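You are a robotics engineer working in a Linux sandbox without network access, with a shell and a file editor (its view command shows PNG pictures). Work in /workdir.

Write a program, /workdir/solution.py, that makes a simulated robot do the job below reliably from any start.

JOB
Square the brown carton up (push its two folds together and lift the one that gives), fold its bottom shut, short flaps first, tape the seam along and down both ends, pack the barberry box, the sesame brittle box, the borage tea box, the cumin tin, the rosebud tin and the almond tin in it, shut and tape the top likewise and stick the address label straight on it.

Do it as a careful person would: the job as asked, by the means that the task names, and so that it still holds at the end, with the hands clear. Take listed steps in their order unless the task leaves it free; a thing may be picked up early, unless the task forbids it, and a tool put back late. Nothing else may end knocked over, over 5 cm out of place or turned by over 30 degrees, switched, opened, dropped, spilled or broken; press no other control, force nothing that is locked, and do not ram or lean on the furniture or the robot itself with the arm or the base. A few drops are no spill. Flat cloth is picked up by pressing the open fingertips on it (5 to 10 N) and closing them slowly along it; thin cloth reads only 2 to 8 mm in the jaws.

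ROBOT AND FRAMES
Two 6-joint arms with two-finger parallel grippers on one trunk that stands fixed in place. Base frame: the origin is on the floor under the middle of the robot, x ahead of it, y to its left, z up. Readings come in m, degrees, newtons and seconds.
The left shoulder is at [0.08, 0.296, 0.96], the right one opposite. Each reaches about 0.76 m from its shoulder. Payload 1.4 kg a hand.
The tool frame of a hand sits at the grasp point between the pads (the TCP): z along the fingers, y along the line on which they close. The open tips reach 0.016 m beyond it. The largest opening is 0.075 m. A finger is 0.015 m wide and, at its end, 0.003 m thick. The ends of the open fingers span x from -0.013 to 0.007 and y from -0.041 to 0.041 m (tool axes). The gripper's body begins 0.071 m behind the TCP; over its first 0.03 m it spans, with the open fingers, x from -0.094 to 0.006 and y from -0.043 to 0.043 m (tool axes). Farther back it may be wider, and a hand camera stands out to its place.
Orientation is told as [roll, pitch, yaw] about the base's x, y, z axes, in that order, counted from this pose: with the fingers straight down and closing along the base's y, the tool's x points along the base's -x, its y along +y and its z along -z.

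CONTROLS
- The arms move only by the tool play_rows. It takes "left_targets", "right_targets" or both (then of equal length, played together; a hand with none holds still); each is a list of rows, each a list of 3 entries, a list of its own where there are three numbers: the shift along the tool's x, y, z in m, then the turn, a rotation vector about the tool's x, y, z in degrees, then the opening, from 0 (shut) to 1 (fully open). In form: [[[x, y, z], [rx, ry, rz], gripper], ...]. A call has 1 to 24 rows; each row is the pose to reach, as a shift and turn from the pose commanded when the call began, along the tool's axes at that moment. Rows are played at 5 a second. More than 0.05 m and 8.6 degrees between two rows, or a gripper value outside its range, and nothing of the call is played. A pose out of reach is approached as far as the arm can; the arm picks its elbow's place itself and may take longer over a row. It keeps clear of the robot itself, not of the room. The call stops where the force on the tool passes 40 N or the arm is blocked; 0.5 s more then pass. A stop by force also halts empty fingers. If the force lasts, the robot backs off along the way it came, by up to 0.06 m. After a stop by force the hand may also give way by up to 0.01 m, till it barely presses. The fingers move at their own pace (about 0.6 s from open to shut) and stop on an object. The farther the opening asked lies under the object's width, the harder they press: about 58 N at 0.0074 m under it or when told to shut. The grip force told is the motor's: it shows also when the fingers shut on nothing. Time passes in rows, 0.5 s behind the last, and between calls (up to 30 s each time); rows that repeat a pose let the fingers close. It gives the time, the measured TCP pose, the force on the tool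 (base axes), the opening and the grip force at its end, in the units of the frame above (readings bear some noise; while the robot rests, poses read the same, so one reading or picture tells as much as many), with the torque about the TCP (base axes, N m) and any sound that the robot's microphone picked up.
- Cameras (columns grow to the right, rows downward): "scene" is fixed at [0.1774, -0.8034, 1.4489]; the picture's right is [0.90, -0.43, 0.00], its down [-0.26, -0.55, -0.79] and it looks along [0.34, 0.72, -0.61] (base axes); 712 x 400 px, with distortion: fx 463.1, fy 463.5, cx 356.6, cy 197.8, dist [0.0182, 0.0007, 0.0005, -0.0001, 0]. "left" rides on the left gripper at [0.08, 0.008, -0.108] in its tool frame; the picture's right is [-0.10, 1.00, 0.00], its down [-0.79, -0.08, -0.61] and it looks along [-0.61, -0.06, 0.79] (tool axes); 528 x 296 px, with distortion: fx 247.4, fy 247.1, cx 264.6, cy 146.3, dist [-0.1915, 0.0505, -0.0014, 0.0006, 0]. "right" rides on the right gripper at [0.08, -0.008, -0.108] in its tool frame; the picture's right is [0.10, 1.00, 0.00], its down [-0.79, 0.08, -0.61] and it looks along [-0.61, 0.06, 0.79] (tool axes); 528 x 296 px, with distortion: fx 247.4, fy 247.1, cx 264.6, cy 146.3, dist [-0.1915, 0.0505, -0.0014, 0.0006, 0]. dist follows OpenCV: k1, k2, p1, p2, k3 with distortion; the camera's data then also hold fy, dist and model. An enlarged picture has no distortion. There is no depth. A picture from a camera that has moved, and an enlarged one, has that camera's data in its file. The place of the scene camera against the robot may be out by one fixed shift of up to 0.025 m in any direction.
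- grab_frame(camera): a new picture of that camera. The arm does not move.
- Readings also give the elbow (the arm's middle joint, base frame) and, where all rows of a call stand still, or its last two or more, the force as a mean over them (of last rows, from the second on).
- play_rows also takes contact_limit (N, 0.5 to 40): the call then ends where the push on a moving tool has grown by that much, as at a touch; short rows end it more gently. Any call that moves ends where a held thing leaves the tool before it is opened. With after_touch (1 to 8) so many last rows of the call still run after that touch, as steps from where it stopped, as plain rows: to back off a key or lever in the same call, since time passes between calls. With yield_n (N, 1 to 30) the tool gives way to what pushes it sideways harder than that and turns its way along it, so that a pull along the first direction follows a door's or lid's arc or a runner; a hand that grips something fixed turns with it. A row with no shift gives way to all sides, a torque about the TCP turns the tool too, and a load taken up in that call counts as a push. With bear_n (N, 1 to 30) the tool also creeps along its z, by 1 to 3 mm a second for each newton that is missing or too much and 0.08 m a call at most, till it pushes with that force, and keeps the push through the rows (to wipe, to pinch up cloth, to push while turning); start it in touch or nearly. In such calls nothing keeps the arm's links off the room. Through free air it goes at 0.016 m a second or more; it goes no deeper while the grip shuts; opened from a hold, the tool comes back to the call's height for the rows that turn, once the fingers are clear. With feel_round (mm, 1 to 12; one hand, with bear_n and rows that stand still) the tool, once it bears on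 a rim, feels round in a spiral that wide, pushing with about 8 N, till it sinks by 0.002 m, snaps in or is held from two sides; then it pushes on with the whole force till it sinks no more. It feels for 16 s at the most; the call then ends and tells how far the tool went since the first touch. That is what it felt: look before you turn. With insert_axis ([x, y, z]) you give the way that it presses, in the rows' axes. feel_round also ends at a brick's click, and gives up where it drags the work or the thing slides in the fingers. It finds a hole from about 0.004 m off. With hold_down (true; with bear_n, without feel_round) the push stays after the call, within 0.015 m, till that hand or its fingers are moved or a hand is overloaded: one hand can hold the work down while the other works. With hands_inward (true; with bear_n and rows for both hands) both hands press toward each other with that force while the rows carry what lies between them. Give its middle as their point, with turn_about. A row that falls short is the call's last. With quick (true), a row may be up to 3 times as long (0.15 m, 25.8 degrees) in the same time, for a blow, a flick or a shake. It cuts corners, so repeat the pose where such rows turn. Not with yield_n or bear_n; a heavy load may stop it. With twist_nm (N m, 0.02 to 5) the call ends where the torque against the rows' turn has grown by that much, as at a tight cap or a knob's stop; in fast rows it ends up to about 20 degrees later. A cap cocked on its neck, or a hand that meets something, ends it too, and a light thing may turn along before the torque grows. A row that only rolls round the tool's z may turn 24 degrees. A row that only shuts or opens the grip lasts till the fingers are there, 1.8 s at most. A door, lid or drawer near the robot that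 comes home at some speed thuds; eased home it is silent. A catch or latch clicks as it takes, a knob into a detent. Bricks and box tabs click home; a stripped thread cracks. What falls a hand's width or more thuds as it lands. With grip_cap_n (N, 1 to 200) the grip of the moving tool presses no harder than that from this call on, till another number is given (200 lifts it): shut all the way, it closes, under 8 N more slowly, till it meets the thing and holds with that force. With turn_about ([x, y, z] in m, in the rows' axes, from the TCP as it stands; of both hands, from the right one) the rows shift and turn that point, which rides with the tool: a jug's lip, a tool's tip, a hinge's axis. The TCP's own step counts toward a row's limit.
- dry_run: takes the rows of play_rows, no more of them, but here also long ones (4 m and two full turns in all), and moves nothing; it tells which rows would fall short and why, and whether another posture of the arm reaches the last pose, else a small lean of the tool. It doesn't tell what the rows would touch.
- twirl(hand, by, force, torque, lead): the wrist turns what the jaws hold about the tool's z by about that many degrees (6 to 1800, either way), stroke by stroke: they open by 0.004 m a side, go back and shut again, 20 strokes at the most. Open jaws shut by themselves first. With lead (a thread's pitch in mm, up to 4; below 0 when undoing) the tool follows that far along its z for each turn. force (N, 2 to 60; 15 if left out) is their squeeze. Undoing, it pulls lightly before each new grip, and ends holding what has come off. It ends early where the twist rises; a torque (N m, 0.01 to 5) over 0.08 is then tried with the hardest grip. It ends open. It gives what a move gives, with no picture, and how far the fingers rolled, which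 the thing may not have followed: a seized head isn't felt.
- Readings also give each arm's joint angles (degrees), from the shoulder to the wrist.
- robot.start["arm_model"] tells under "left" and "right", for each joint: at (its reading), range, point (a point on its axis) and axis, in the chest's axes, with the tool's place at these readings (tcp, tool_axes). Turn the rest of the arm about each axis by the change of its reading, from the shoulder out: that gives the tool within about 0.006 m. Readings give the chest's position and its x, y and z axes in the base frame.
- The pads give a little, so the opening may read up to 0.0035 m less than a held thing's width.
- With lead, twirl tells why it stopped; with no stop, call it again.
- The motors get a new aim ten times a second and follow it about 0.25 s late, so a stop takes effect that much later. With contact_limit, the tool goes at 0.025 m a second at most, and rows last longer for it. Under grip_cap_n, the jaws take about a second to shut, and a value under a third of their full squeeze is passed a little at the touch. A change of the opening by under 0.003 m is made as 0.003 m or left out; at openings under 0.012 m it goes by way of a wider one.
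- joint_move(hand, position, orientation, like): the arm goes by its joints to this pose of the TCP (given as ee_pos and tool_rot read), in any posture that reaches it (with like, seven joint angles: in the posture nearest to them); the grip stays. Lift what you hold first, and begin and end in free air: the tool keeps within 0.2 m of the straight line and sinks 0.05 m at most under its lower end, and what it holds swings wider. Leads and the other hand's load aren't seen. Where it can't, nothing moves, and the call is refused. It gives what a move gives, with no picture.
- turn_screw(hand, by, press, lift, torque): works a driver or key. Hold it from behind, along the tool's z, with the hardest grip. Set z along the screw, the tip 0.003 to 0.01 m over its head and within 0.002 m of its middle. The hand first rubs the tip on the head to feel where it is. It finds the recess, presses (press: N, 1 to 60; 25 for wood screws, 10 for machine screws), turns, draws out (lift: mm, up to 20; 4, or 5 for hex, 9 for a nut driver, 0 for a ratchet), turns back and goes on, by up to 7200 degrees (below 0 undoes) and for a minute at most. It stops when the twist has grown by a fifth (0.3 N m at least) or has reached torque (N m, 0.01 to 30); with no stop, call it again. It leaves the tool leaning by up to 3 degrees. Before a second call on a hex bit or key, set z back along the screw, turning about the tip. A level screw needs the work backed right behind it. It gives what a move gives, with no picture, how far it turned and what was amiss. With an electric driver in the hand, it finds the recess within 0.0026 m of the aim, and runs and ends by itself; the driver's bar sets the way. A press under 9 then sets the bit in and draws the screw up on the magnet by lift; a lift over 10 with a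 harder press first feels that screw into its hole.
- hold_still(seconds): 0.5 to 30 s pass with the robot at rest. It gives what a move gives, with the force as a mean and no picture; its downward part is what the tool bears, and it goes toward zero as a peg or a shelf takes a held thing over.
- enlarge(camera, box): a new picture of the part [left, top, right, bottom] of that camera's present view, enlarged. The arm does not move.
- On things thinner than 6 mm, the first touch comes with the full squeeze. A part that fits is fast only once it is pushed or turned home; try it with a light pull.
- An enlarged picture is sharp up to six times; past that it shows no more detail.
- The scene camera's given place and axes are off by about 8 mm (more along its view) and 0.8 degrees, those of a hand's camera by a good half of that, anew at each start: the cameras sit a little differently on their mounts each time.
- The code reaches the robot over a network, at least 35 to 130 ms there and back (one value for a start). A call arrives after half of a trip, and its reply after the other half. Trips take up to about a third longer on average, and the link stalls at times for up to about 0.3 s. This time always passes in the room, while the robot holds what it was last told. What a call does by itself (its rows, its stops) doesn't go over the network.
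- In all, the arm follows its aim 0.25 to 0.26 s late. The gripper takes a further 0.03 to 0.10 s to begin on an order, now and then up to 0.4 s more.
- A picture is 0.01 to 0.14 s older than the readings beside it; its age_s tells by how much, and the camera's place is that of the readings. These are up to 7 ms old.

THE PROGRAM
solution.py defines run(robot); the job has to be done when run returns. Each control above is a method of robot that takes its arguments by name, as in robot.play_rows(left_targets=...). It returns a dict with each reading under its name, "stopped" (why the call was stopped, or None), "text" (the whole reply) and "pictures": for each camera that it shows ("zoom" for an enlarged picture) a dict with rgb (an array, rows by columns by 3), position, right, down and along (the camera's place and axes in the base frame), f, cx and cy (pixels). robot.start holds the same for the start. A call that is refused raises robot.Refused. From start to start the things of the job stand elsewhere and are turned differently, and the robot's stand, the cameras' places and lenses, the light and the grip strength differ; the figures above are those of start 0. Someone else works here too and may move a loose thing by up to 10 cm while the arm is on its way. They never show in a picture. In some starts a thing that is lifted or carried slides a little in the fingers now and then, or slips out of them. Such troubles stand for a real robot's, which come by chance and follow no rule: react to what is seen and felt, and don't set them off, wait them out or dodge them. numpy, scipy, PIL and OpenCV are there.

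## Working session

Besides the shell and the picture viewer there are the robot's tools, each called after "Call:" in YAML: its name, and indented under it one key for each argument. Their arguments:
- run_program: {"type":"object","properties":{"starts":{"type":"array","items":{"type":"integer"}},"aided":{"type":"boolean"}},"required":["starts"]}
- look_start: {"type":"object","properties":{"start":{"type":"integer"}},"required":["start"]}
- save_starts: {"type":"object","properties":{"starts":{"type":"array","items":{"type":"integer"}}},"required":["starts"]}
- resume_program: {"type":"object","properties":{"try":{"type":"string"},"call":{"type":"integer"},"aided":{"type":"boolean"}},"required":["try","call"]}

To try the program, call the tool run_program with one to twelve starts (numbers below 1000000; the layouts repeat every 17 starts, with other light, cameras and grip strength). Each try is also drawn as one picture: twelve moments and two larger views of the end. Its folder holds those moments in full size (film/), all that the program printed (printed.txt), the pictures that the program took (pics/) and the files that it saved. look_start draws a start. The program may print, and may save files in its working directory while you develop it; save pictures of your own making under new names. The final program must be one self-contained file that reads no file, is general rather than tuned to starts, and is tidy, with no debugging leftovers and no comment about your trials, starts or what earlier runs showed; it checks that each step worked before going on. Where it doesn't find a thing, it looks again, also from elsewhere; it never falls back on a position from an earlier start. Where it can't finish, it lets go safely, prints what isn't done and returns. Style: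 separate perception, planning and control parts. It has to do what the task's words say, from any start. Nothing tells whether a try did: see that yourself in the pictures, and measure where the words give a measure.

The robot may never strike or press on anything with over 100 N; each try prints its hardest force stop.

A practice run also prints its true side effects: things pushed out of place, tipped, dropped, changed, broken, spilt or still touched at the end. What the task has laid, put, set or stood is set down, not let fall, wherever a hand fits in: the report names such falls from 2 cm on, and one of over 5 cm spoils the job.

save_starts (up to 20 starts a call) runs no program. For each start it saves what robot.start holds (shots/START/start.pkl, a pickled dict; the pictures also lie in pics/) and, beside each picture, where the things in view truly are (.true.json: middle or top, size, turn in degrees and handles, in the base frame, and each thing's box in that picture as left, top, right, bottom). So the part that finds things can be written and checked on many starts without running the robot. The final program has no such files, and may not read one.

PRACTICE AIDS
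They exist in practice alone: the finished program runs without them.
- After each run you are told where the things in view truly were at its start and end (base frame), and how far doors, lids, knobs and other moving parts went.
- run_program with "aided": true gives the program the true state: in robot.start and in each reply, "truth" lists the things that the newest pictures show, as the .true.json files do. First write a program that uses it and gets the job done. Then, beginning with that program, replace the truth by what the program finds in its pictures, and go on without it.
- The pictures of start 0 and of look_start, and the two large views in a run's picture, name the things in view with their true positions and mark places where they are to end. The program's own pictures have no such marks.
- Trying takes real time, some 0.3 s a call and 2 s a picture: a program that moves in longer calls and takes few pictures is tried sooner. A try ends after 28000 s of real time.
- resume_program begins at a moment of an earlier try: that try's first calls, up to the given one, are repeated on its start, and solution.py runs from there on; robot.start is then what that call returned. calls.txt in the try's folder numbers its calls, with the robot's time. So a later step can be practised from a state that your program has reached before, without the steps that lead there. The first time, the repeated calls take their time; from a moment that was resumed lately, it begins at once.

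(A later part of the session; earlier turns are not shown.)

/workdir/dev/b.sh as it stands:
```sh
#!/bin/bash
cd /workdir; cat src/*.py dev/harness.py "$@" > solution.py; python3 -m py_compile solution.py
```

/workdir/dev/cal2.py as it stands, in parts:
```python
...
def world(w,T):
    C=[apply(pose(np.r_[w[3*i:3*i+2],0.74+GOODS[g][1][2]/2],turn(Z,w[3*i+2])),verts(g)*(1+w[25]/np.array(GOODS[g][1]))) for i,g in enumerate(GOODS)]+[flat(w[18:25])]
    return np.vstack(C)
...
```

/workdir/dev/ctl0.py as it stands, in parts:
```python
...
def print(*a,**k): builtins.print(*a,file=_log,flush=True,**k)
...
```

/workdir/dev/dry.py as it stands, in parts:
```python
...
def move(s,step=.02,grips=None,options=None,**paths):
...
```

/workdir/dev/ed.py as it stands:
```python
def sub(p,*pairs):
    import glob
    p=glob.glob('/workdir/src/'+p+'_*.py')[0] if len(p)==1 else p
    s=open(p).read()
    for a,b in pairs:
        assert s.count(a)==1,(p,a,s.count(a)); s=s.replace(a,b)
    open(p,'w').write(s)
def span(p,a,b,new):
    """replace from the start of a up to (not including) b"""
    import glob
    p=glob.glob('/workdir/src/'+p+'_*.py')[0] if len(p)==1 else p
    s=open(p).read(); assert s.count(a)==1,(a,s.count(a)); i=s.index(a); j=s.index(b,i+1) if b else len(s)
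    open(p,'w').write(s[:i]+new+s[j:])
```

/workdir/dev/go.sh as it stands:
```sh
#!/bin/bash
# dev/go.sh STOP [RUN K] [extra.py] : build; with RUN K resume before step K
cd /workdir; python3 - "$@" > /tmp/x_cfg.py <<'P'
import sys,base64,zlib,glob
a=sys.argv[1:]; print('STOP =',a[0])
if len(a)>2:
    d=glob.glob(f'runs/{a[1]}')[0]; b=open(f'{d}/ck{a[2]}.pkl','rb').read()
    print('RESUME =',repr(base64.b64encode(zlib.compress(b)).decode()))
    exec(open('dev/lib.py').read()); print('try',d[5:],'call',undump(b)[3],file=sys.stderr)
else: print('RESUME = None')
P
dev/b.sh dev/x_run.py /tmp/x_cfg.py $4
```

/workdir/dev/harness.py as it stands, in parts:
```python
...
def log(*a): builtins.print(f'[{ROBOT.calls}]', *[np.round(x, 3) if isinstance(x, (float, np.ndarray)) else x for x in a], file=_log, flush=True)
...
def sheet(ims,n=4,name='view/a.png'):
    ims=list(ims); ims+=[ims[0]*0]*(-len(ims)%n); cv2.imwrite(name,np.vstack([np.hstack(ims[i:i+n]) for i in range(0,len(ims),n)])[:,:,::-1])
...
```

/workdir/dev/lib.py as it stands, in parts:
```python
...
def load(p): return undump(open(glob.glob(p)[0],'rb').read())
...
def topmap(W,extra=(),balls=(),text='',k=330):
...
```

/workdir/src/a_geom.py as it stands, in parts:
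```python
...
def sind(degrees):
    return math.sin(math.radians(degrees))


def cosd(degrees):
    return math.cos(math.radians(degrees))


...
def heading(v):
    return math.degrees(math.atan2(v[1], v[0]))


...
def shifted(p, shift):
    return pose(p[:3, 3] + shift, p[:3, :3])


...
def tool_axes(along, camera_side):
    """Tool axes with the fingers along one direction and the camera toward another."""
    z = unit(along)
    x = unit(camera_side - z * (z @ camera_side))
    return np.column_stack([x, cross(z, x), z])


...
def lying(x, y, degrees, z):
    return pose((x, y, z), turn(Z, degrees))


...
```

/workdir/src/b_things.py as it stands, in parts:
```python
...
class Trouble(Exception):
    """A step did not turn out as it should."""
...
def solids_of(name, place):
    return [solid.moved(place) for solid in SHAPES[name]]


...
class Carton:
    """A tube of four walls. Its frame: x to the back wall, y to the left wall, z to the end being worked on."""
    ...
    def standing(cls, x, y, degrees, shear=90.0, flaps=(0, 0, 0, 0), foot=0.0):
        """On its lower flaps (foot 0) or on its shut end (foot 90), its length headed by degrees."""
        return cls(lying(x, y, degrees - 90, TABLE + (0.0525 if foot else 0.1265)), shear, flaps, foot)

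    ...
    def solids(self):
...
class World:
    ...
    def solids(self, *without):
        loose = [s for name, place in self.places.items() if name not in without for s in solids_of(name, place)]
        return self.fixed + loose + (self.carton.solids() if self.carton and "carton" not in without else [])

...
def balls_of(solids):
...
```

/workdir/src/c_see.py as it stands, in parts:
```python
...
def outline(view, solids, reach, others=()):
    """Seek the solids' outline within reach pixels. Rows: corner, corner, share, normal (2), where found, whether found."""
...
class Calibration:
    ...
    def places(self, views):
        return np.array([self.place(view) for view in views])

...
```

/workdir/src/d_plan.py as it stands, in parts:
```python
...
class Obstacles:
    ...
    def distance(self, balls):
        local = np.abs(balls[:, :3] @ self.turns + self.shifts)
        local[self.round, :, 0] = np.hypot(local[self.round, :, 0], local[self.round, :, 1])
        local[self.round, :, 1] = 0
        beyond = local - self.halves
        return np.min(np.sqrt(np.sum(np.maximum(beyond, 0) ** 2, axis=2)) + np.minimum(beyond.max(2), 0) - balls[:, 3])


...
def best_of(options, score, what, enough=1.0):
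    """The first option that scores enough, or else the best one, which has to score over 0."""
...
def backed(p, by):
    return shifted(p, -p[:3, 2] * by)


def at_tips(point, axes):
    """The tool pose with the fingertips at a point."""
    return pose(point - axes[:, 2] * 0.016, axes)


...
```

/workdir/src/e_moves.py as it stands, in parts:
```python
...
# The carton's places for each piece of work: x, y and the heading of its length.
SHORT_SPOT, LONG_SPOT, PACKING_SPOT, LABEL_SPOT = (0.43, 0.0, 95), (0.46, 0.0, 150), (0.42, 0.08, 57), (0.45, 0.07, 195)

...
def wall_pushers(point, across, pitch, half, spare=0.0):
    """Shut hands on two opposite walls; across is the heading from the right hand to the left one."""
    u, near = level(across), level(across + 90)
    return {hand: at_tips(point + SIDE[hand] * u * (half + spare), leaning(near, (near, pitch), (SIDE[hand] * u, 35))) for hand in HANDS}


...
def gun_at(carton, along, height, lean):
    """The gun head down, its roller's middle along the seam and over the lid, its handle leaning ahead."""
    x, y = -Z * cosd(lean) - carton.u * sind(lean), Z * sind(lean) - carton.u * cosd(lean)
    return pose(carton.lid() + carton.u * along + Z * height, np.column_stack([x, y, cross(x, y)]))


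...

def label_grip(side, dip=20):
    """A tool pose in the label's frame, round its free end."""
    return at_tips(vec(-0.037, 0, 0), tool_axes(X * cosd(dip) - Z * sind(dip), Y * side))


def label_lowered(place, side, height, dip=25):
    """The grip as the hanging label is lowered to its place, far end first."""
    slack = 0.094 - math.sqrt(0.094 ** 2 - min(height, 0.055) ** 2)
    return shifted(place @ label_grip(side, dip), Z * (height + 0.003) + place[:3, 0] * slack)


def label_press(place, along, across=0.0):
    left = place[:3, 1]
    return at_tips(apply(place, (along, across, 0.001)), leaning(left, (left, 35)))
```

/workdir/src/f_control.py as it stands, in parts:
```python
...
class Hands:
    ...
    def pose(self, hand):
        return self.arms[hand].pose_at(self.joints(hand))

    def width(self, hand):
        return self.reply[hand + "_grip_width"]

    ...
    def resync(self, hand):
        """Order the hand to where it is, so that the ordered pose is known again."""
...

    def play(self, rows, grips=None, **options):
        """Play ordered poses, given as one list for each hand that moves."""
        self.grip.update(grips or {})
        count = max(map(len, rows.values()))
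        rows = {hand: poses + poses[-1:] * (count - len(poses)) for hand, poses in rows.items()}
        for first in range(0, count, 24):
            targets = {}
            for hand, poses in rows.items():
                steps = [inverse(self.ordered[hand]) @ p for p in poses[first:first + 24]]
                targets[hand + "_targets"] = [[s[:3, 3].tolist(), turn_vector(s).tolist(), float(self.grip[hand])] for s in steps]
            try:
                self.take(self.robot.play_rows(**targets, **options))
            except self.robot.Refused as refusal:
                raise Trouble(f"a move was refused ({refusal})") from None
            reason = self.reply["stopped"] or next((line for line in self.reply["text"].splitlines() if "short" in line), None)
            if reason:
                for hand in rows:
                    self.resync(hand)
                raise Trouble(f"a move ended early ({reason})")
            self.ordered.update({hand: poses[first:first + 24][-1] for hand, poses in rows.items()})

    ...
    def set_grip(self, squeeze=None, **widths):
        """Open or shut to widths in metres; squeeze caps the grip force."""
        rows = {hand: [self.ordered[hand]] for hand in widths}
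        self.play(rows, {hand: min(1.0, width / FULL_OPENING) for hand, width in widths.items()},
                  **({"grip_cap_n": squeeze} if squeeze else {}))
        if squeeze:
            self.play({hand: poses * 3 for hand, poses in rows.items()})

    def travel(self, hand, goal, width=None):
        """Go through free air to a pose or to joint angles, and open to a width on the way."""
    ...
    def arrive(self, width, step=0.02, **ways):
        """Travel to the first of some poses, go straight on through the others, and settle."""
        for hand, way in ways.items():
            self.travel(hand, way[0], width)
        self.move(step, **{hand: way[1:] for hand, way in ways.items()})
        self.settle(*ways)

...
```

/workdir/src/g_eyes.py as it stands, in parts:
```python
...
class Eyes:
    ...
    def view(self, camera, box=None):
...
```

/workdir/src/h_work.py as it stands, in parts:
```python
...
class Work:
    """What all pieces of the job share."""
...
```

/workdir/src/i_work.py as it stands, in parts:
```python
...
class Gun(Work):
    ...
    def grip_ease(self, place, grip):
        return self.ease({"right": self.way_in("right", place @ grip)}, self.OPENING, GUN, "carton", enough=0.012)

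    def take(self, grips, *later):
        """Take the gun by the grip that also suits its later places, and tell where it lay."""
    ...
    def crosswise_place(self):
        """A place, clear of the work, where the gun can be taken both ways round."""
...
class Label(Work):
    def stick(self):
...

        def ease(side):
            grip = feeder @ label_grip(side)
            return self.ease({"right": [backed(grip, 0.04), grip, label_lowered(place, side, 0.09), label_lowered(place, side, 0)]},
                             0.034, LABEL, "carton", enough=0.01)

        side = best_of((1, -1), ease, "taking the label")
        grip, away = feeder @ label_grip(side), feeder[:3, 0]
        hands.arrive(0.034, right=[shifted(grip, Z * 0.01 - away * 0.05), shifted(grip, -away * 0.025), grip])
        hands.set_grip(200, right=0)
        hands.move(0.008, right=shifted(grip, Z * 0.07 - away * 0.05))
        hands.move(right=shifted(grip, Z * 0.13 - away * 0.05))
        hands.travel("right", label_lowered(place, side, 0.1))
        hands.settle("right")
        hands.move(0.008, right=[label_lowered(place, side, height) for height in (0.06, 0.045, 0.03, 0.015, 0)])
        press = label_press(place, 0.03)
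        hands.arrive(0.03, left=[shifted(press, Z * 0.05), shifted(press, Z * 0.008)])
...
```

```bash
cd /workdir; cat > /tmp/a.py <<'E'
exec(open('dev/lib.py').read())
ims=[]
for n in range(17):
    H,E=load(f'dev/w{n}.pkl')[:2]; W=H.world; W.packed=[]; home=W.places[GUN]
    for g in GOODS: W.places.pop(g,None)
    W.carton=Carton.standing(*LONG_SPOT,90,(90,)*4,90)
    gun=Gun(H,E); cross_=home if gun.grip_ease(home,TAPING_GRIP)>=.3 else gun.crosswise_place()
    f=W.places[LABEL]; out=[]
    for gp in (cross_,home):
        W.places[GUN]=gp
        for side in (1,-1):
            e=[]
            for dip in (10,20,30,40):
                g=f@label_grip(side,dip); e.append(gun.ease({'right':[backed(g,.04),g]},.034,LABEL,'carton',enough=.01))
            out.append(' '.join(f'{max(x,-.9):4.1f}' for x in e))
    print(f'{n:2d}',np.round(f[:2,3],2),f'{heading(f[:3,0]):4.0f} rad{heading(f[:3,3]-ARM_BASE["right"]):4.0f}',' |'.join(out), 'edge %.2f'%W.outline[:,0].min())
    W.places['x']=cross_; SHAPES['x']=SHAPES[GUN]
    ims.append(topmap(W,text=str(n),k=200))
sheet(ims,5)
print(JOINT_LOW,JOINT_HIGH,ARM_BASE)
E
python3 /tmp/a.py
```

```text
 0 [ 0.47 -0.47]  -37 rad -22 -0.9 -0.9  0.9  1.0 |-0.9  0.2  1.0  1.0 |-0.9 -0.9  0.9  1.0 |-0.9  1.0  1.0  1.0 edge 0.31
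 1 [ 0.56 -0.5 ]    0 rad -22  0.5  1.0  1.0  1.0 |-0.9  0.4  1.0  1.0 | 0.5  1.0  1.0  1.0 |-0.9  1.0  1.0  1.0 edge 0.31
 2 [ 0.51 -0.48]   37 rad -22  0.8  1.0  1.0  1.0 |-0.9 -0.9 -0.9 -0.9 | 0.8  1.0  1.0  1.0 |-0.9 -0.9 -0.9 -0.9 edge 0.26
 3 [ 0.45 -0.53]  -35 rad -31 -0.9 -0.7  1.0  1.0 |-0.9 -0.1  1.0  1.0 |-0.9 -0.7  1.0  1.0 |-0.9 -0.1  1.0  1.0 edge 0.26
 4 [ 0.46 -0.41]   -7 rad -16 -0.9 -0.2  1.0  1.0 |-0.9 -0.9  0.4  1.0 |-0.9 -0.2  1.0  1.0 |-0.9 -0.9  0.4  1.0 edge 0.17
 5 [ 0.51 -0.51]  -26 rad -25 -0.9  0.5  1.0  1.0 |-0.9  0.4  1.0  1.0 |-0.9  0.5  1.0  1.0 |-0.9  0.7  1.0  1.0 edge 0.26
 6 [ 0.56 -0.44]    0 rad -16 -0.4  1.0  1.0  1.0 |-0.9  0.7  1.0  1.0 |-0.4  1.0  1.0  1.0 |-0.9  0.8  1.0  1.0 edge 0.31
 7 [ 0.41 -0.46]    7 rad -25 -0.9  0.9  1.0  1.0 |-0.9 -0.9 -0.9 -0.9 |-0.9  0.9  1.0  1.0 |-0.9 -0.9 -0.9 -0.9 edge 0.24
 8 [ 0.56 -0.39]   -0 rad -11 -0.9  0.4  1.0  1.0 |-0.9  0.3  1.0  1.0 |-0.9  1.0  1.0  1.0 |-0.9  0.3  1.0  1.0 edge 0.32
 9 [ 0.51 -0.52]   29 rad -26  1.0  1.0  1.0  1.0 |-0.9 -0.9 -0.9 -0.9 | 1.0  1.0  1.0  1.0 |-0.9 -0.9 -0.9 -0.9 edge 0.32
10 [ 0.58 -0.39]  -13 rad -10 -0.8  0.4  1.0  1.0 |-0.6  1.0  1.0  1.0 |-0.8  1.0  1.0  1.0 |-0.6  1.0  1.0  1.0 edge 0.22
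11 [ 0.39 -0.36]   -0 rad -10 -0.9 -0.9 -0.6  0.2 |-0.9 -0.9 -0.9 -0.6 |-0.9 -0.9 -0.6  0.2 |-0.9 -0.9 -0.9 -0.6 edge 0.21
12 [ 0.55 -0.4 ]   -0 rad -11 -0.9  1.0  1.0  1.0 |-0.9  0.7  1.0  1.0 |-0.9  1.0  1.0  1.0 |-0.9  0.7  1.0  1.0 edge 0.31
13 [ 0.57 -0.45]    9 rad -17 -0.9  0.2  1.0  1.0 |-0.2  0.6  0.6  0.3 | 1.0  1.0  1.0  1.0 |-0.2  1.0  0.6  0.3 edge 0.23
14 [ 0.46 -0.55]   -1 rad -32  1.0  1.0  1.0  1.0 |-0.9  0.0 -0.6 -0.9 | 1.0  1.0  1.0  1.0 |-0.9  0.0 -0.6 -0.9 edge 0.22
15 [ 0.48 -0.48]   27 rad -23  1.0  1.0  1.0  1.0 |-0.9 -0.9 -0.9 -0.9 | 1.0  1.0  1.0  1.0 |-0.9 -0.9 -0.9 -0.9 edge 0.21
16 [ 0.45 -0.55]    5 rad -33  1.0  1.0  1.0  1.0 |-0.2 -0.7 -0.9 -0.9 | 1.0  1.0  1.0  1.0 |-0.2 -0.7 -0.9 -0.9 edge 0.31
[-140.  -88.    2.  -88.  -88. -118.] [140. 118. 175.  88.  88. 118.] {'left': array([0.06, 0.3 , 0.96]), 'right': array([ 0.06, -0.3 ,  0.96])}
```

View /workdir/view/a.png

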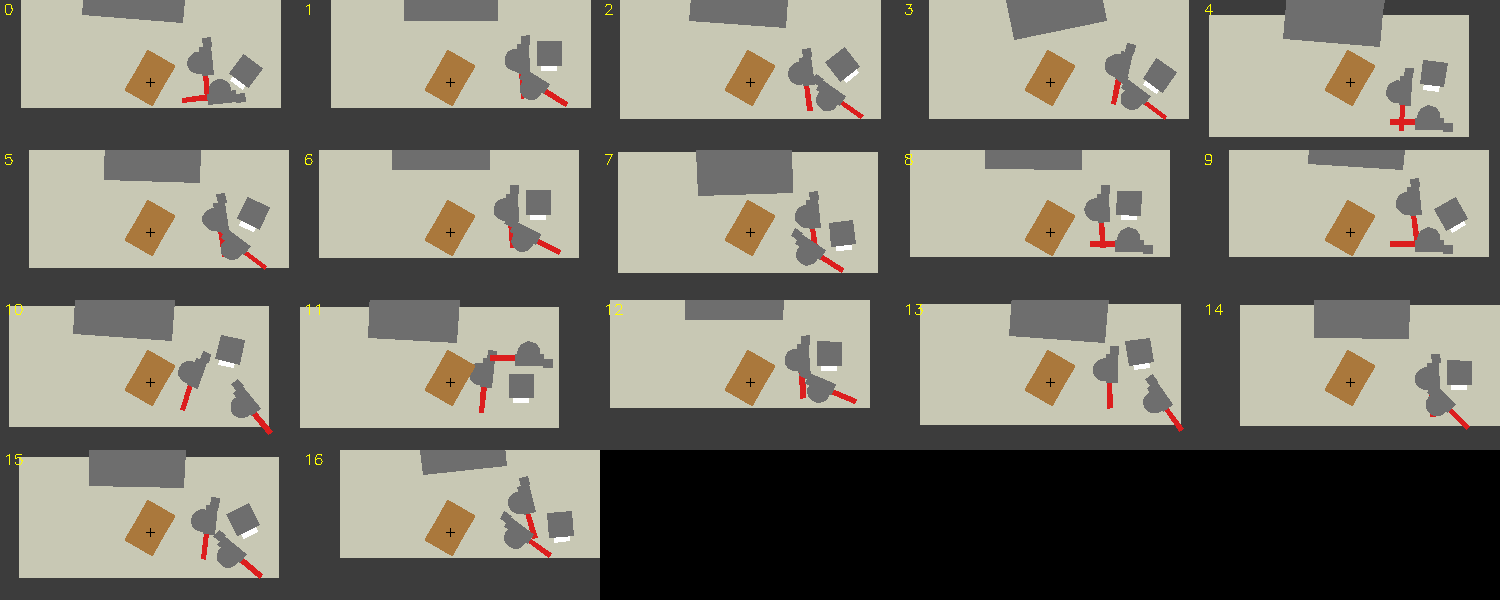

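```bash
cd /workdir; cat > /tmp/a.py <<'E'
exec(open('dev/lib.py').read())
H,E=load('dev/w11.pkl')[:2]; W=H.world; W.packed=[]
for g in GOODS: W.places.pop(g,None)
w=Work(H,E); W.carton=None; f=W.places[LABEL]
for side in (1,-1): print([round(w.ease({'right':[shifted(f@label_grip(side,d),-f[:3,0]*.035),f@label_grip(side,d)]},.034,LABEL,enough=.01),1) for d in (35,40,45,50,55,60)])
homes=[];cards=[]
for n in range(17):
    W2=load(f'dev/w{n}.pkl')[0].world; homes+=solids_of(GUN,W2.places[GUN]); cards+=W2.fixed[1:]
OH,OC=Obstacles(homes),Obstacles(cards)
W.places.pop(GUN); res=[]
for x,y,h,dip in itertools.product((.43,.46,.49),(0,.04,.08,.12),(195,205,215,225,235,245),(25,35,45)):
    c=Carton.standing(x,y,h,90,(90,)*4,90); W.carton=c; b=balls_of(c.solids())
    place=lying(*(c.lid()+c.v*.026)[:2],h-180,c.lid()[2]+.001)
    leave=label_lowered(place,1,.003,dip+5)
    R=[label_lowered(place,1,.1,dip),label_lowered(place,1,0,dip),shifted(leave,-place[:3,0]*.06)]
    e1=w.ease({'right':R},.01,'carton'); e2=w.ease({'left':[label_press(place,a) for a in (.047,-.043)]},.03,'carton')
    e3=w.ease({'right':R[1:2],'left':[label_press(place,.03)]},.03,'carton')
    cl=[wall_pushers(c.centre+Z*.01,h-90,20,.079,s) for s in (0,.035)]
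    e4=w.ease({k:[p[k] for p in cl] for k in HANDS},0,'carton')
    res.append((min(e1,e2,e3,e4),x,y,h,dip,e1,e2,e3,e4,OH.distance(b),OC.distance(b)))
res.sort(key=lambda r:-r[0]+r[4]*1e-3+r[3]*1e-4)
for r in [r for r in res if r[-2]>.01][:22]: print(np.round(r,3).tolist())
E
python3 /tmp/a.py; cat dev/l3.py | head -60
```

```text
[-0.5, -0.1, 0.3, 0.7, 1.0, 1.0]
[-1.6, -1.1, -0.6, -0.1, 0.4, 0.9]
[1.0, 0.46, 0.0, 205.0, 25.0, 1.0, 1.0, 1.0, 1.0, 0.011, 0.028]
[1.0, 0.46, 0.04, 205.0, 25.0, 1.0, 1.0, 1.0, 1.0, 0.047, 0.031]
[1.0, 0.49, 0.04, 205.0, 25.0, 1.0, 1.0, 1.0, 1.0, 0.035, 0.005]
[1.0, 0.49, 0.08, 205.0, 25.0, 1.0, 1.0, 1.0, 1.0, 0.071, 0.006]
[1.0, 0.46, 0.04, 215.0, 25.0, 1.0, 1.0, 1.0, 1.0, 0.034, 0.031]
[1.0, 0.46, 0.08, 215.0, 25.0, 1.0, 1.0, 1.0, 1.0, 0.067, 0.029]
[1.0, 0.46, 0.0, 205.0, 35.0, 1.0, 1.0, 1.0, 1.0, 0.011, 0.028]
[1.0, 0.49, 0.04, 205.0, 35.0, 1.0, 1.0, 1.0, 1.0, 0.035, 0.005]
[1.0, 0.43, 0.0, 215.0, 35.0, 1.0, 1.0, 1.0, 1.0, 0.018, 0.054]
[1.0, 0.43, 0.04, 215.0, 35.0, 1.0, 1.0, 1.0, 1.0, 0.051, 0.057]
[1.0, 0.43, 0.08, 215.0, 35.0, 1.0, 1.0, 1.0, 1.0, 0.084, 0.055]
[1.0, 0.43, 0.12, 215.0, 35.0, 1.0, 1.0, 1.0, 1.0, 0.116, 0.054]
[1.0, 0.46, 0.04, 215.0, 35.0, 1.0, 1.0, 1.0, 1.0, 0.034, 0.031]
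[1.0, 0.46, 0.08, 215.0, 35.0, 1.0, 1.0, 1.0, 1.0, 0.067, 0.029]
[1.0, 0.46, 0.0, 205.0, 45.0, 1.0, 1.0, 1.0, 1.0, 0.011, 0.028]
[1.0, 0.49, 0.04, 205.0, 45.0, 1.0, 1.0, 1.0, 1.0, 0.035, 0.005]
[1.0, 0.43, 0.0, 215.0, 45.0, 1.0, 1.0, 1.0, 1.0, 0.018, 0.054]
[1.0, 0.43, 0.04, 215.0, 45.0, 1.0, 1.0, 1.0, 1.0, 0.051, 0.057]
[1.0, 0.43, 0.08, 215.0, 45.0, 1.0, 1.0, 1.0, 1.0, 0.084, 0.055]
[1.0, 0.46, 0.04, 215.0, 45.0, 1.0, 1.0, 1.0, 1.0, 0.034, 0.031]
[1.0, 0.46, 0.08, 215.0, 45.0, 1.0, 1.0, 1.0, 1.0, 0.067, 0.029]
[0.988, 0.43, 0.12, 215.0, 45.0, 0.988, 1.0, 1.0, 1.0, 0.116, 0.054]
c=vec(0.4269,-0.0092,0.920); L=pose(c,turn(Z,18)); d=L[:3,0]; n=L[:3,1]
P=lambda h,el=25,b=0: shifted(L@labelgrip(0,el,1),Z*(h+0.003)-d*b)
def LP(x,y,hh=0): return tip(c+d*x+n*y+Z*hh,tool_axes(-Z*cosd(35)-n*sind(35),n))
def run(robot):
    A=Arms(robot)
    def st(s):
        A.look(); t=A.truth['address label']; print(s,np.round(apply(inverse(L),t['centre'])*1000),round(wrap(t['yaw']+90-heading(d))),t['tilt'],t['foot_top_z'],np.round(apply(inverse(L),apply(A.meas('right'),(0,0,.016)))*1000),A.last['right_grip_width'],A.force('right'),A.truth['brown carton']['centre'],heard(A))
    A.move(left=LP(0.03,0.008,0.05),joint=True,grips={'left':0.4}); A.move(left=LP(0.03,0.008)); A.move(left=loaded('left',LP(0.03,0.008),-Z*12)); st('pressed')
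    A.move(right=P(0.003,30),grips={'right':0.12}); A.move(right=A.cmd['right']); st('open')
    for b in(0.01,0.02,0.03,0.04,0.055,0.07): A.move(right=P(0.003,30,b),step=0.005); st(b)
    A.move(right=P(0.03,30,0.09)); st('away'); A.zoom(c,0.1)
    for x in(0,-0.025):
        A.move(left=[shifted(A.meas('left'),Z*0.02),LP(x,0.008,0.02),LP(x,0.008)],step=0.015); A.move(left=loaded('left',LP(x,0.008),-Z*10)); st(x)
    A.move(left=[shifted(A.meas('left'),Z*0.03+n*0.1)]); st('end'); A.zoom(c,0.1)
```

```bash
cd /workdir; cat > /tmp/e.py <<'E'
exec(open('dev/ed.py').read())
sub('f',('''            if reason:
                for hand in rows:
                    self.resync(hand)
                raise Trouble(f"a move ended early ({reason})")
''','''            if reason:
                log('STOP', reason)  #D
                self.start_anew([hand for hand in HANDS if hand not in rows])
                raise Trouble(f"a move ended early ({reason})")
'''),
('''    def play(self, rows''','''    def start_anew(self, resting):
        """A stop cancels the orders of both hands: the resting ones take up their aims again."""
        aims = {hand: self.aims[hand] for hand in resting}
        for hand in HANDS:
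            self.resync(hand)
        if aims:
            self.move(0.008, **aims)

    def play(self, rows'''))
sub('e',('(0.45, 0.07, 195)','(0.455, 0.06, 213)'),
('''def label_grip(side, dip=20):
    """A tool pose in the label's frame, round its free end."""
    return at_tips(vec(-0.037, 0, 0), tool_axes(X * cosd(dip) - Z * sind(dip), Y * side))


def label_lowered(place, side, height, dip=25):''','''def label_grip(dip):
    """A tool pose in the label's frame, round its free end."""
    return at_tips(vec(-0.037, 0, 0), tool_axes(X * cosd(dip) - Z * sind(dip), Y))


def label_lowered(place, height, dip=25):'''),('label_grip(side, dip), Z','label_grip(dip), Z'))
span('i','''        def ease(side):
            grip = feeder''','''        hands.arrive(0.034''','''        def ease(grip):
            return self.ease({"right": [shifted(grip, Z * 0.01 - away * 0.045), grip]}, 0.034, LABEL, "carton", enough=0.01)

        away = feeder[:3, 0]
        grip = best_of([feeder @ label_grip(dip) for dip in range(22, 60, 6)], ease, "taking the label", 0.7)
''')
s=open('src/i_work.py').read().replace('label_lowered(place, side, ','label_lowered(place, ').replace('Z * 0.01 - away * 0.05','Z * 0.01 - away * 0.045'); open('src/i_work.py','w').write(s)
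E
python3 /tmp/e.py; grep -n "def label_l" -A5 src/e_moves.py; sed -n '/^class Label/,/^def survey/p' src/i_work.py | head -24; ls runs/0[67]*13/ck[23].pkl; cat dev/harness.py; python3 dev/dry.py 20 24 0 2 3 4 7 11 13 14 15
```

```text
244:def label_lowered(place, height, dip=25):
245-    """The grip as the hanging label is lowered to its place, far end first."""
246-    slack = 0.094 - math.sqrt(0.094 ** 2 - min(height, 0.055) ** 2)
247-    return shifted(place @ label_grip(dip), Z * (height + 0.003) + place[:3, 0] * slack)
248-
249-
class Label(Work):
    def stick(self):
        hands, world = self.hands, self.world
        self.eyes.seek(LABEL, "right")
        feeder, carton = world.places[LABEL], world.carton
        place = lying(*(carton.lid() + carton.v * 0.026)[:2], wrap(heading(carton.u), 180), carton.lid()[2] + 0.001)

        def ease(grip):
            return self.ease({"right": [shifted(grip, Z * 0.01 - away * 0.045), grip]}, 0.034, LABEL, "carton", enough=0.01)

        away = feeder[:3, 0]
        grip = best_of([feeder @ label_grip(dip) for dip in range(22, 60, 6)], ease, "taking the label", 0.7)
        hands.arrive(0.034, right=[shifted(grip, Z * 0.01 - away * 0.045), shifted(grip, -away * 0.025), grip])
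        hands.set_grip(200, right=0)
        hands.move(0.008, right=shifted(grip, Z * 0.07 - away * 0.05))
        hands.move(right=shifted(grip, Z * 0.13 - away * 0.05))
        hands.travel("right", label_lowered(place, 0.1))
        hands.settle("right")
        hands.move(0.008, right=[label_lowered(place, height) for height in (0.06, 0.045, 0.03, 0.015, 0)])
        press = label_press(place, 0.03)
        hands.arrive(0.03, left=[shifted(press, Z * 0.05), shifted(press, Z * 0.008)])
        hands.move(0.008, left=Aim(press, -Z * 12))
        leave = label_lowered(place, 0.003, 30)
        hands.move(right=leave)
runs/065_start13/ck2.pkl
runs/065_start13/ck3.pkl


# ---- development harness
import pickle, builtins, base64, zlib, traceback, time
np.set_printoptions(precision=4, suppress=True, linewidth=170, legacy='1.25')
_log = open('log.txt', 'w')
TRUTH = {}; _calls = open('moves.txt', 'w')
class Proxy:
    def __init__(s, robot): s._r = robot; s.Refused = robot.Refused; s.start = robot.start; s.calls = 0; s.clock = robot.start.get('clock', 0); s.note(s.start)
    def note(s, r):
        for t in r.pop('truth', []): TRUTH[t['name']] = t
        s.clock = r.get('clock', s.clock); s.calls += r is not s.start; return r
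    def __getattr__(s, n):
        def call(**k):
            r = s.note(getattr(s._r, n)(**k))
            if 'left_grip_width' in r and n not in ('grab_frame', 'enlarge'):
                f = [x for x in traceback.extract_stack() if x.name not in ('play', 'move', 'set_grip', 'settle', 'call', 'take_hold', 'arrive')][-1]
                builtins.print(s.calls, f'{s.clock:.0f}', f.name, *[f"{h[0].upper()}{len(k.get(h + '_targets', []))} z{r[h + '_ee_pos'][2]:.3f} w{r[h + '_grip_width'] * 1e3:.1f} g{r[h + '_grip_force']:.0f}" for h in HANDS if h + '_targets' in k], r.get('stopped') or '', *[l for l in r.get('text', '').splitlines() if l.startswith('heard')], file=_calls, flush=True)
            return r
        return call
    def __reduce__(s): return (int, ())
ROBOT = None
def log(*a): builtins.print(f'[{ROBOT.calls}]', *[np.round(x, 3) if isinstance(x, (float, np.ndarray)) else x for x in a], file=_log, flush=True)
def mm(v): return '(' + ' '.join(f'{x:.0f}' if abs(x) > 9.9 else f'{x:.1f}' for x in np.ravel(v) * 1000) + ')'
def dump(x, name):
    import io
    class P(pickle.Pickler):
        def persistent_id(s, o): return o.__name__ if isinstance(o, type) and globals().get(o.__name__) is o and o.__module__ == __name__ else None
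    b = io.BytesIO(); P(b).dump(x); open(name, 'wb').write(b.getvalue())
def undump(data):
    import io
    class U(pickle.Unpickler):
        def persistent_load(s, n): return globals()[n]
    return U(io.BytesIO(data)).load()
def tname(n): return {GUN:'red tape gun','carton':'brown carton'}.get(n,n)
def errs(W,T,names=None):
    out=[]
    for n in names or (*GOODS,GUN,LABEL,'carton'):
        t=T.get(tname(n))
        if n=='carton':
            if W.carton is None: out.append('carton MISSING'); continue
            p=W.carton.wall('front')[0]; y=heading(W.carton.u)-180
        elif n not in W.places: out.append(n[:4]+' MISSING'); continue
        else: P=W.places[n]; p=apply(P,(-.1425,.0515,0)) if n==GUN else P[:3,3]; y=heading(P[:3,0])-90*(n==LABEL)
        if t: out.append(f"{n[:4]} {(p-t['centre'])[0]*1e3:.0f},{(p-t['centre'])[1]*1e3:.0f}"+('' if 'tin' in n else f",{wrap(y-t['yaw'],180):.1f}d"))
    return ' | '.join(out)
def slim(E):
    v=E.overview; v.rgb=v.rgb[:0].reshape(0,v.rgb.shape[1],3); v.open=None; v.classes=0
def overlay(v,solids,box=None,size=330,found=True):
    im=v.rgb.copy(); px=v.project(corners_of(solids)); c=(px.min(0)+px.max(0))/2; h=max(20,(px.max(0)-px.min(0)).max()*.6); k=size/(2*h)
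    im=cv2.warpAffine(im,np.array([[k,0,size/2-k*c[0]],[0,k,size/2-k*c[1]]]),(size,size),flags=cv2.INTER_CUBIC)
    f=lambda p:tuple(np.clip((p-c)*k+size/2,-9999,9999).round().astype(int).tolist())
    rows=outline(v,solids,5); C=corners_of(solids)
    for r in rows:
        p=v.project(C[int(r[0])]+(C[int(r[1])]-C[int(r[0])])*r[2])[0]; cv2.circle(im,f(p),1,(0,255,0) if r[6] else (0,255,255),-1)
        if r[6] and found: cv2.line(im,f(p),f(p+r[3:5]*(r[5]-p@r[3:5])),(255,0,255),1)
    return im
def sheet(ims,n=4,name='view/a.png'):
    ims=list(ims); ims+=[ims[0]*0]*(-len(ims)%n); cv2.imwrite(name,np.vstack([np.hstack(ims[i:i+n]) for i in range(0,len(ims),n)])[:,:,::-1])
def snap(*a, **k): pass
0 3s calls 57
2 2s calls 57
3 3s calls 57
4 3s calls 57
7 3s calls 57
11 3s calls 57
13 3s calls 57
14 3s calls 57
15 3s calls 57
```

```bash
cd /workdir; cat > /tmp/ex.py <<'E'
def redm(E, hand='right'):
    v = E.view(hand); r = v.rgb.astype(float); m = (r[..., 0] > 1.9 * r[..., 1]) & (r[..., 0] > 1.9 * r[..., 2]) & (r[..., 0] > 50)
    m[:, :150] = 0; ys, xs = np.nonzero(m); top = ys < 130
    return f"{m.sum()}:{xs[top].mean():.0f},{ys[top].mean():.0f}/{top.sum()}", v
def after(H, E):
    gun = Gun(H, E); c = Carton.standing(*LONG_SPOT); ims = []
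    for k in range(7):
        out = []
        try:
            rest = gun.take([TAPING_GRIP]); t0 = ROBOT.clock
            def chk(keep=False):
                s, v = redm(E); out.append(f"{ROBOT.clock - t0:.0f}s {s} w{H.width('right') * 1e3:.1f}")
                if keep: ims.append(v.rgb)
            chk(True)
            H.travel('right', gun_at(c, -SEAM_END - .025, -.02, 0) @ TAPING_GRIP); chk()
            for a, l in ((-.1, 0), (0, 0), (.1, 50), (-.1, 0)):
                H.move(0.007, right=gun_at(c, a, .012, l) @ TAPING_GRIP); chk(a == -.1 and len(out) > 3)
            gun.lay(rest)
        except Trouble as e:
            out.append('TROUBLE ' + str(e) + f" w{H.width('right') * 1e3:.1f} z{H.pose('right')[2, 3]:.3f}"); ims.append(E.view('right').rgb)
            if H.width('right') < .01: H.held['right'] = None; H.world.places[GUN] = H.world.gun_home if k == 0 else rest; H.set_grip(right=.06)
            else: gun.lay(rest)
        log(k, ' | '.join(out))
    sheet([cv2.resize(i, (396, 222)) for i in ims], 4, 'snap_9999.jpg')
E
dev/go.sh 3 '065_start13' 3 /tmp/ex.py
```

```text
try 065_start13 call 123
```

Call:
resume_program:
  try: "065_start13"
  call: 123
  aided: true

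```text
start 13: the program ran to its end; ended at 692 s after 236 calls; force stops 0; side effects: none; picture: runs/084_start13/film.png
truly, at the start (base frame, m): brown carton middle [0.398, 0.084, 0.742], turned -90.0 degrees; barberry box middle [0.627, 0.404, 0.758], turned -34.0 degrees; brown carton inside top [0.353, 0.084, 0.818], turned -90.0 degrees; sesame brittle box middle [0.387, 0.292, 0.755], turned 38.0 degrees; borage tea box middle [0.587, 0.266, 0.76], turned -62.0 degrees; cumin tin middle [0.424, 0.397, 0.759], turned -56.0 degrees; rosebud tin middle [0.282, 0.316, 0.76], turned 137.0 degrees; almond tin middle [0.305, 0.409, 0.76], turned -60.0 degrees; address label middle [0.558, -0.449, 0.815], turned -81.0 degrees; brown carton back bottom flap middle [0.308, -0.065, 0.751], turned to 0.0 degrees (shut 90.0, open 0.0); brown carton right bottom flap middle [0.311, -0.1, 0.744], turned to -0.0 degrees (shut 90.0, open 0.0); brown carton front bottom flap middle [0.309, 0.085, 0.742], turned to 0.0 degrees (shut 90.0, open 0.0); brown carton left bottom flap middle [0.313, 0.12, 0.748], turned to 0.0 degrees (shut 90.0, open 0.0); brown carton back wall middle [0.397, -0.066, 0.751], turned to 178.0 degrees (shut 90.0, open 0.0); brown carton right wall middle [0.396, -0.101, 0.744], turned to 2.0 degrees (shut 90.0, open 0.0); brown carton left wall middle [0.398, 0.119, 0.748], turned to 2.0 degrees (shut 90.0, open 0.0)
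truly, at the end (base frame, m): brown carton middle [0.398, 0.084, 0.742], turned -90.0 degrees; barberry box middle [0.355, 0.523, 0.758], turned -54.0 degrees; brown carton inside top [0.353, 0.084, 0.818], turned -90.0 degrees; sesame brittle box middle [0.504, 0.5, 0.755], turned 114.0 degrees; borage tea box middle [0.587, 0.266, 0.76], turned -62.0 degrees; cumin tin middle [0.424, 0.397, 0.759], turned -56.0 degrees; rosebud tin middle [0.282, 0.316, 0.76], turned 137.0 degrees; almond tin middle [0.305, 0.409, 0.76], turned -60.0 degrees; address label middle [0.558, -0.449, 0.815], turned -81.0 degrees; red tape gun middle [0.348, -0.533, 0.769], turned 30.0 degrees; label feeder middle [0.584, -0.444, 0.777], turned -81.0 degrees; brown carton left top flap middle [0.483, 0.119, 0.748], turned to 0.0 degrees (shut 90.0, open 0.0); brown carton left wall middle [0.398, 0.119, 0.748], turned to 2.0 degrees (shut 90.0, open 0.0); brown carton front top flap middle [0.487, 0.083, 0.742], turned to 0.0 degrees (shut 90.0, open 0.0); brown carton left bottom flap middle [0.313, 0.12, 0.748], turned to 0.0 degrees (shut 90.0, open 0.0)
truly, parts that move: brown carton back bottom flap turns from 90 (shut) to 0 (open) degrees: 0 at the start, 0 to 0 on the way, 0 at the end; brown carton right bottom flap turns from 90 (shut) to 0 (open) degrees: -0 at the start, -0 to -0 on the way, -0 at the end; brown carton front bottom flap turns from 90 (shut) to 0 (open) degrees: 0 at the start, 0 to 0 on the way, 0 at the end; brown carton left bottom flap turns from 90 (shut) to 0 (open) degrees: 0 at the start, 0 to 0 on the way, 0 at the end; brown carton back wall turns from 90 (shut) to 0 (open) degrees: 178 at the start, 178 to 178 on the way, 178 at the end; brown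 carton right wall turns from 90 (shut) to 0 (open) degrees: 2 at the start, 2 to 2 on the way, 2 at the end; brown carton left wall turns from 90 (shut) to 0 (open) degrees: 2 at the start, 2 to 2 on the way, 2 at the end; brown carton left top flap turns from 90 (shut) to 0 (open) degrees: 0 at the start, 0 to 0 on the way, 0 at the end
```

```bash
cd /workdir; grep -v "SPOT" runs/084*/log.txt | cut -c1-330
```

```text
[156] 0 0s 9536:227,35/7444 w21.8 | 9s 8789:227,34/7297 w21.8 | 12s 8673:227,34/7242 w21.8 | 16s 8739:227,34/7395 w21.8 | 24s 9380:246,35/8189 w21.8 | 36s 8860:227,34/7322 w21.8
[191] 1 0s 9815:225,34/7622 w21.8 | 9s 8224:228,35/6636 w21.8 | 12s 8120:228,35/6587 w21.8 | 15s 8041:228,35/6671 w21.8 | 24s 7171:261,46/5802 w21.8 | 36s 6741:237,45/4968 w21.8
[225] 2 0s 9796:226,34/7544 w21.8 | 10s 7965:229,36/6221 w21.8 | 12s 7934:229,36/6182 w21.8 | 16s 7708:229,36/6220 w21.8 | 24s 8427:251,38/7041 w21.8 | 36s 7002:236,44/5082 w21.8
[259] 3 0s 9642:226,35/7439 w21.8 | 9s 8339:228,35/6699 w21.8 | 12s 8169:228,35/6592 w21.8 | 16s 7879:228,35/6601 w21.8 | 24s 8861:249,37/7528 w21.8 | 36s 8405:228,35/6699 w21.8
[290] 4 0s 9386:227,35/7185 w21.8 | 9s 8664:227,35/7083 w21.8 | 12s 8694:227,35/7065 w21.8 | 15s 8359:227,35/7049 w21.8 | 24s 8921:246,36/7812 w21.8 | 36s 7943:230,38/6235 w21.8
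[324] 5 0s 9809:226,34/7585 w21.8 | 9s 9096:226,34/7494 w21.8 | 12s 9136:226,34/7491 w21.8 | 15s 8862:226,34/7501 w21.8 | 24s 9606:245,35/8312 w21.8 | 36s 9071:226,34/7417 w21.8
[359] 6 0s 9777:226,34/7614 w21.8 | 9s 7248:232,38/5824 w21.8 | 12s 7708:232,38/5913 w21.8 | 16s 6338:237,44/4982 w21.8 | 24s 7110:262,45/5860 w21.8 | 36s 6573:237,44/4960 w21.8
```

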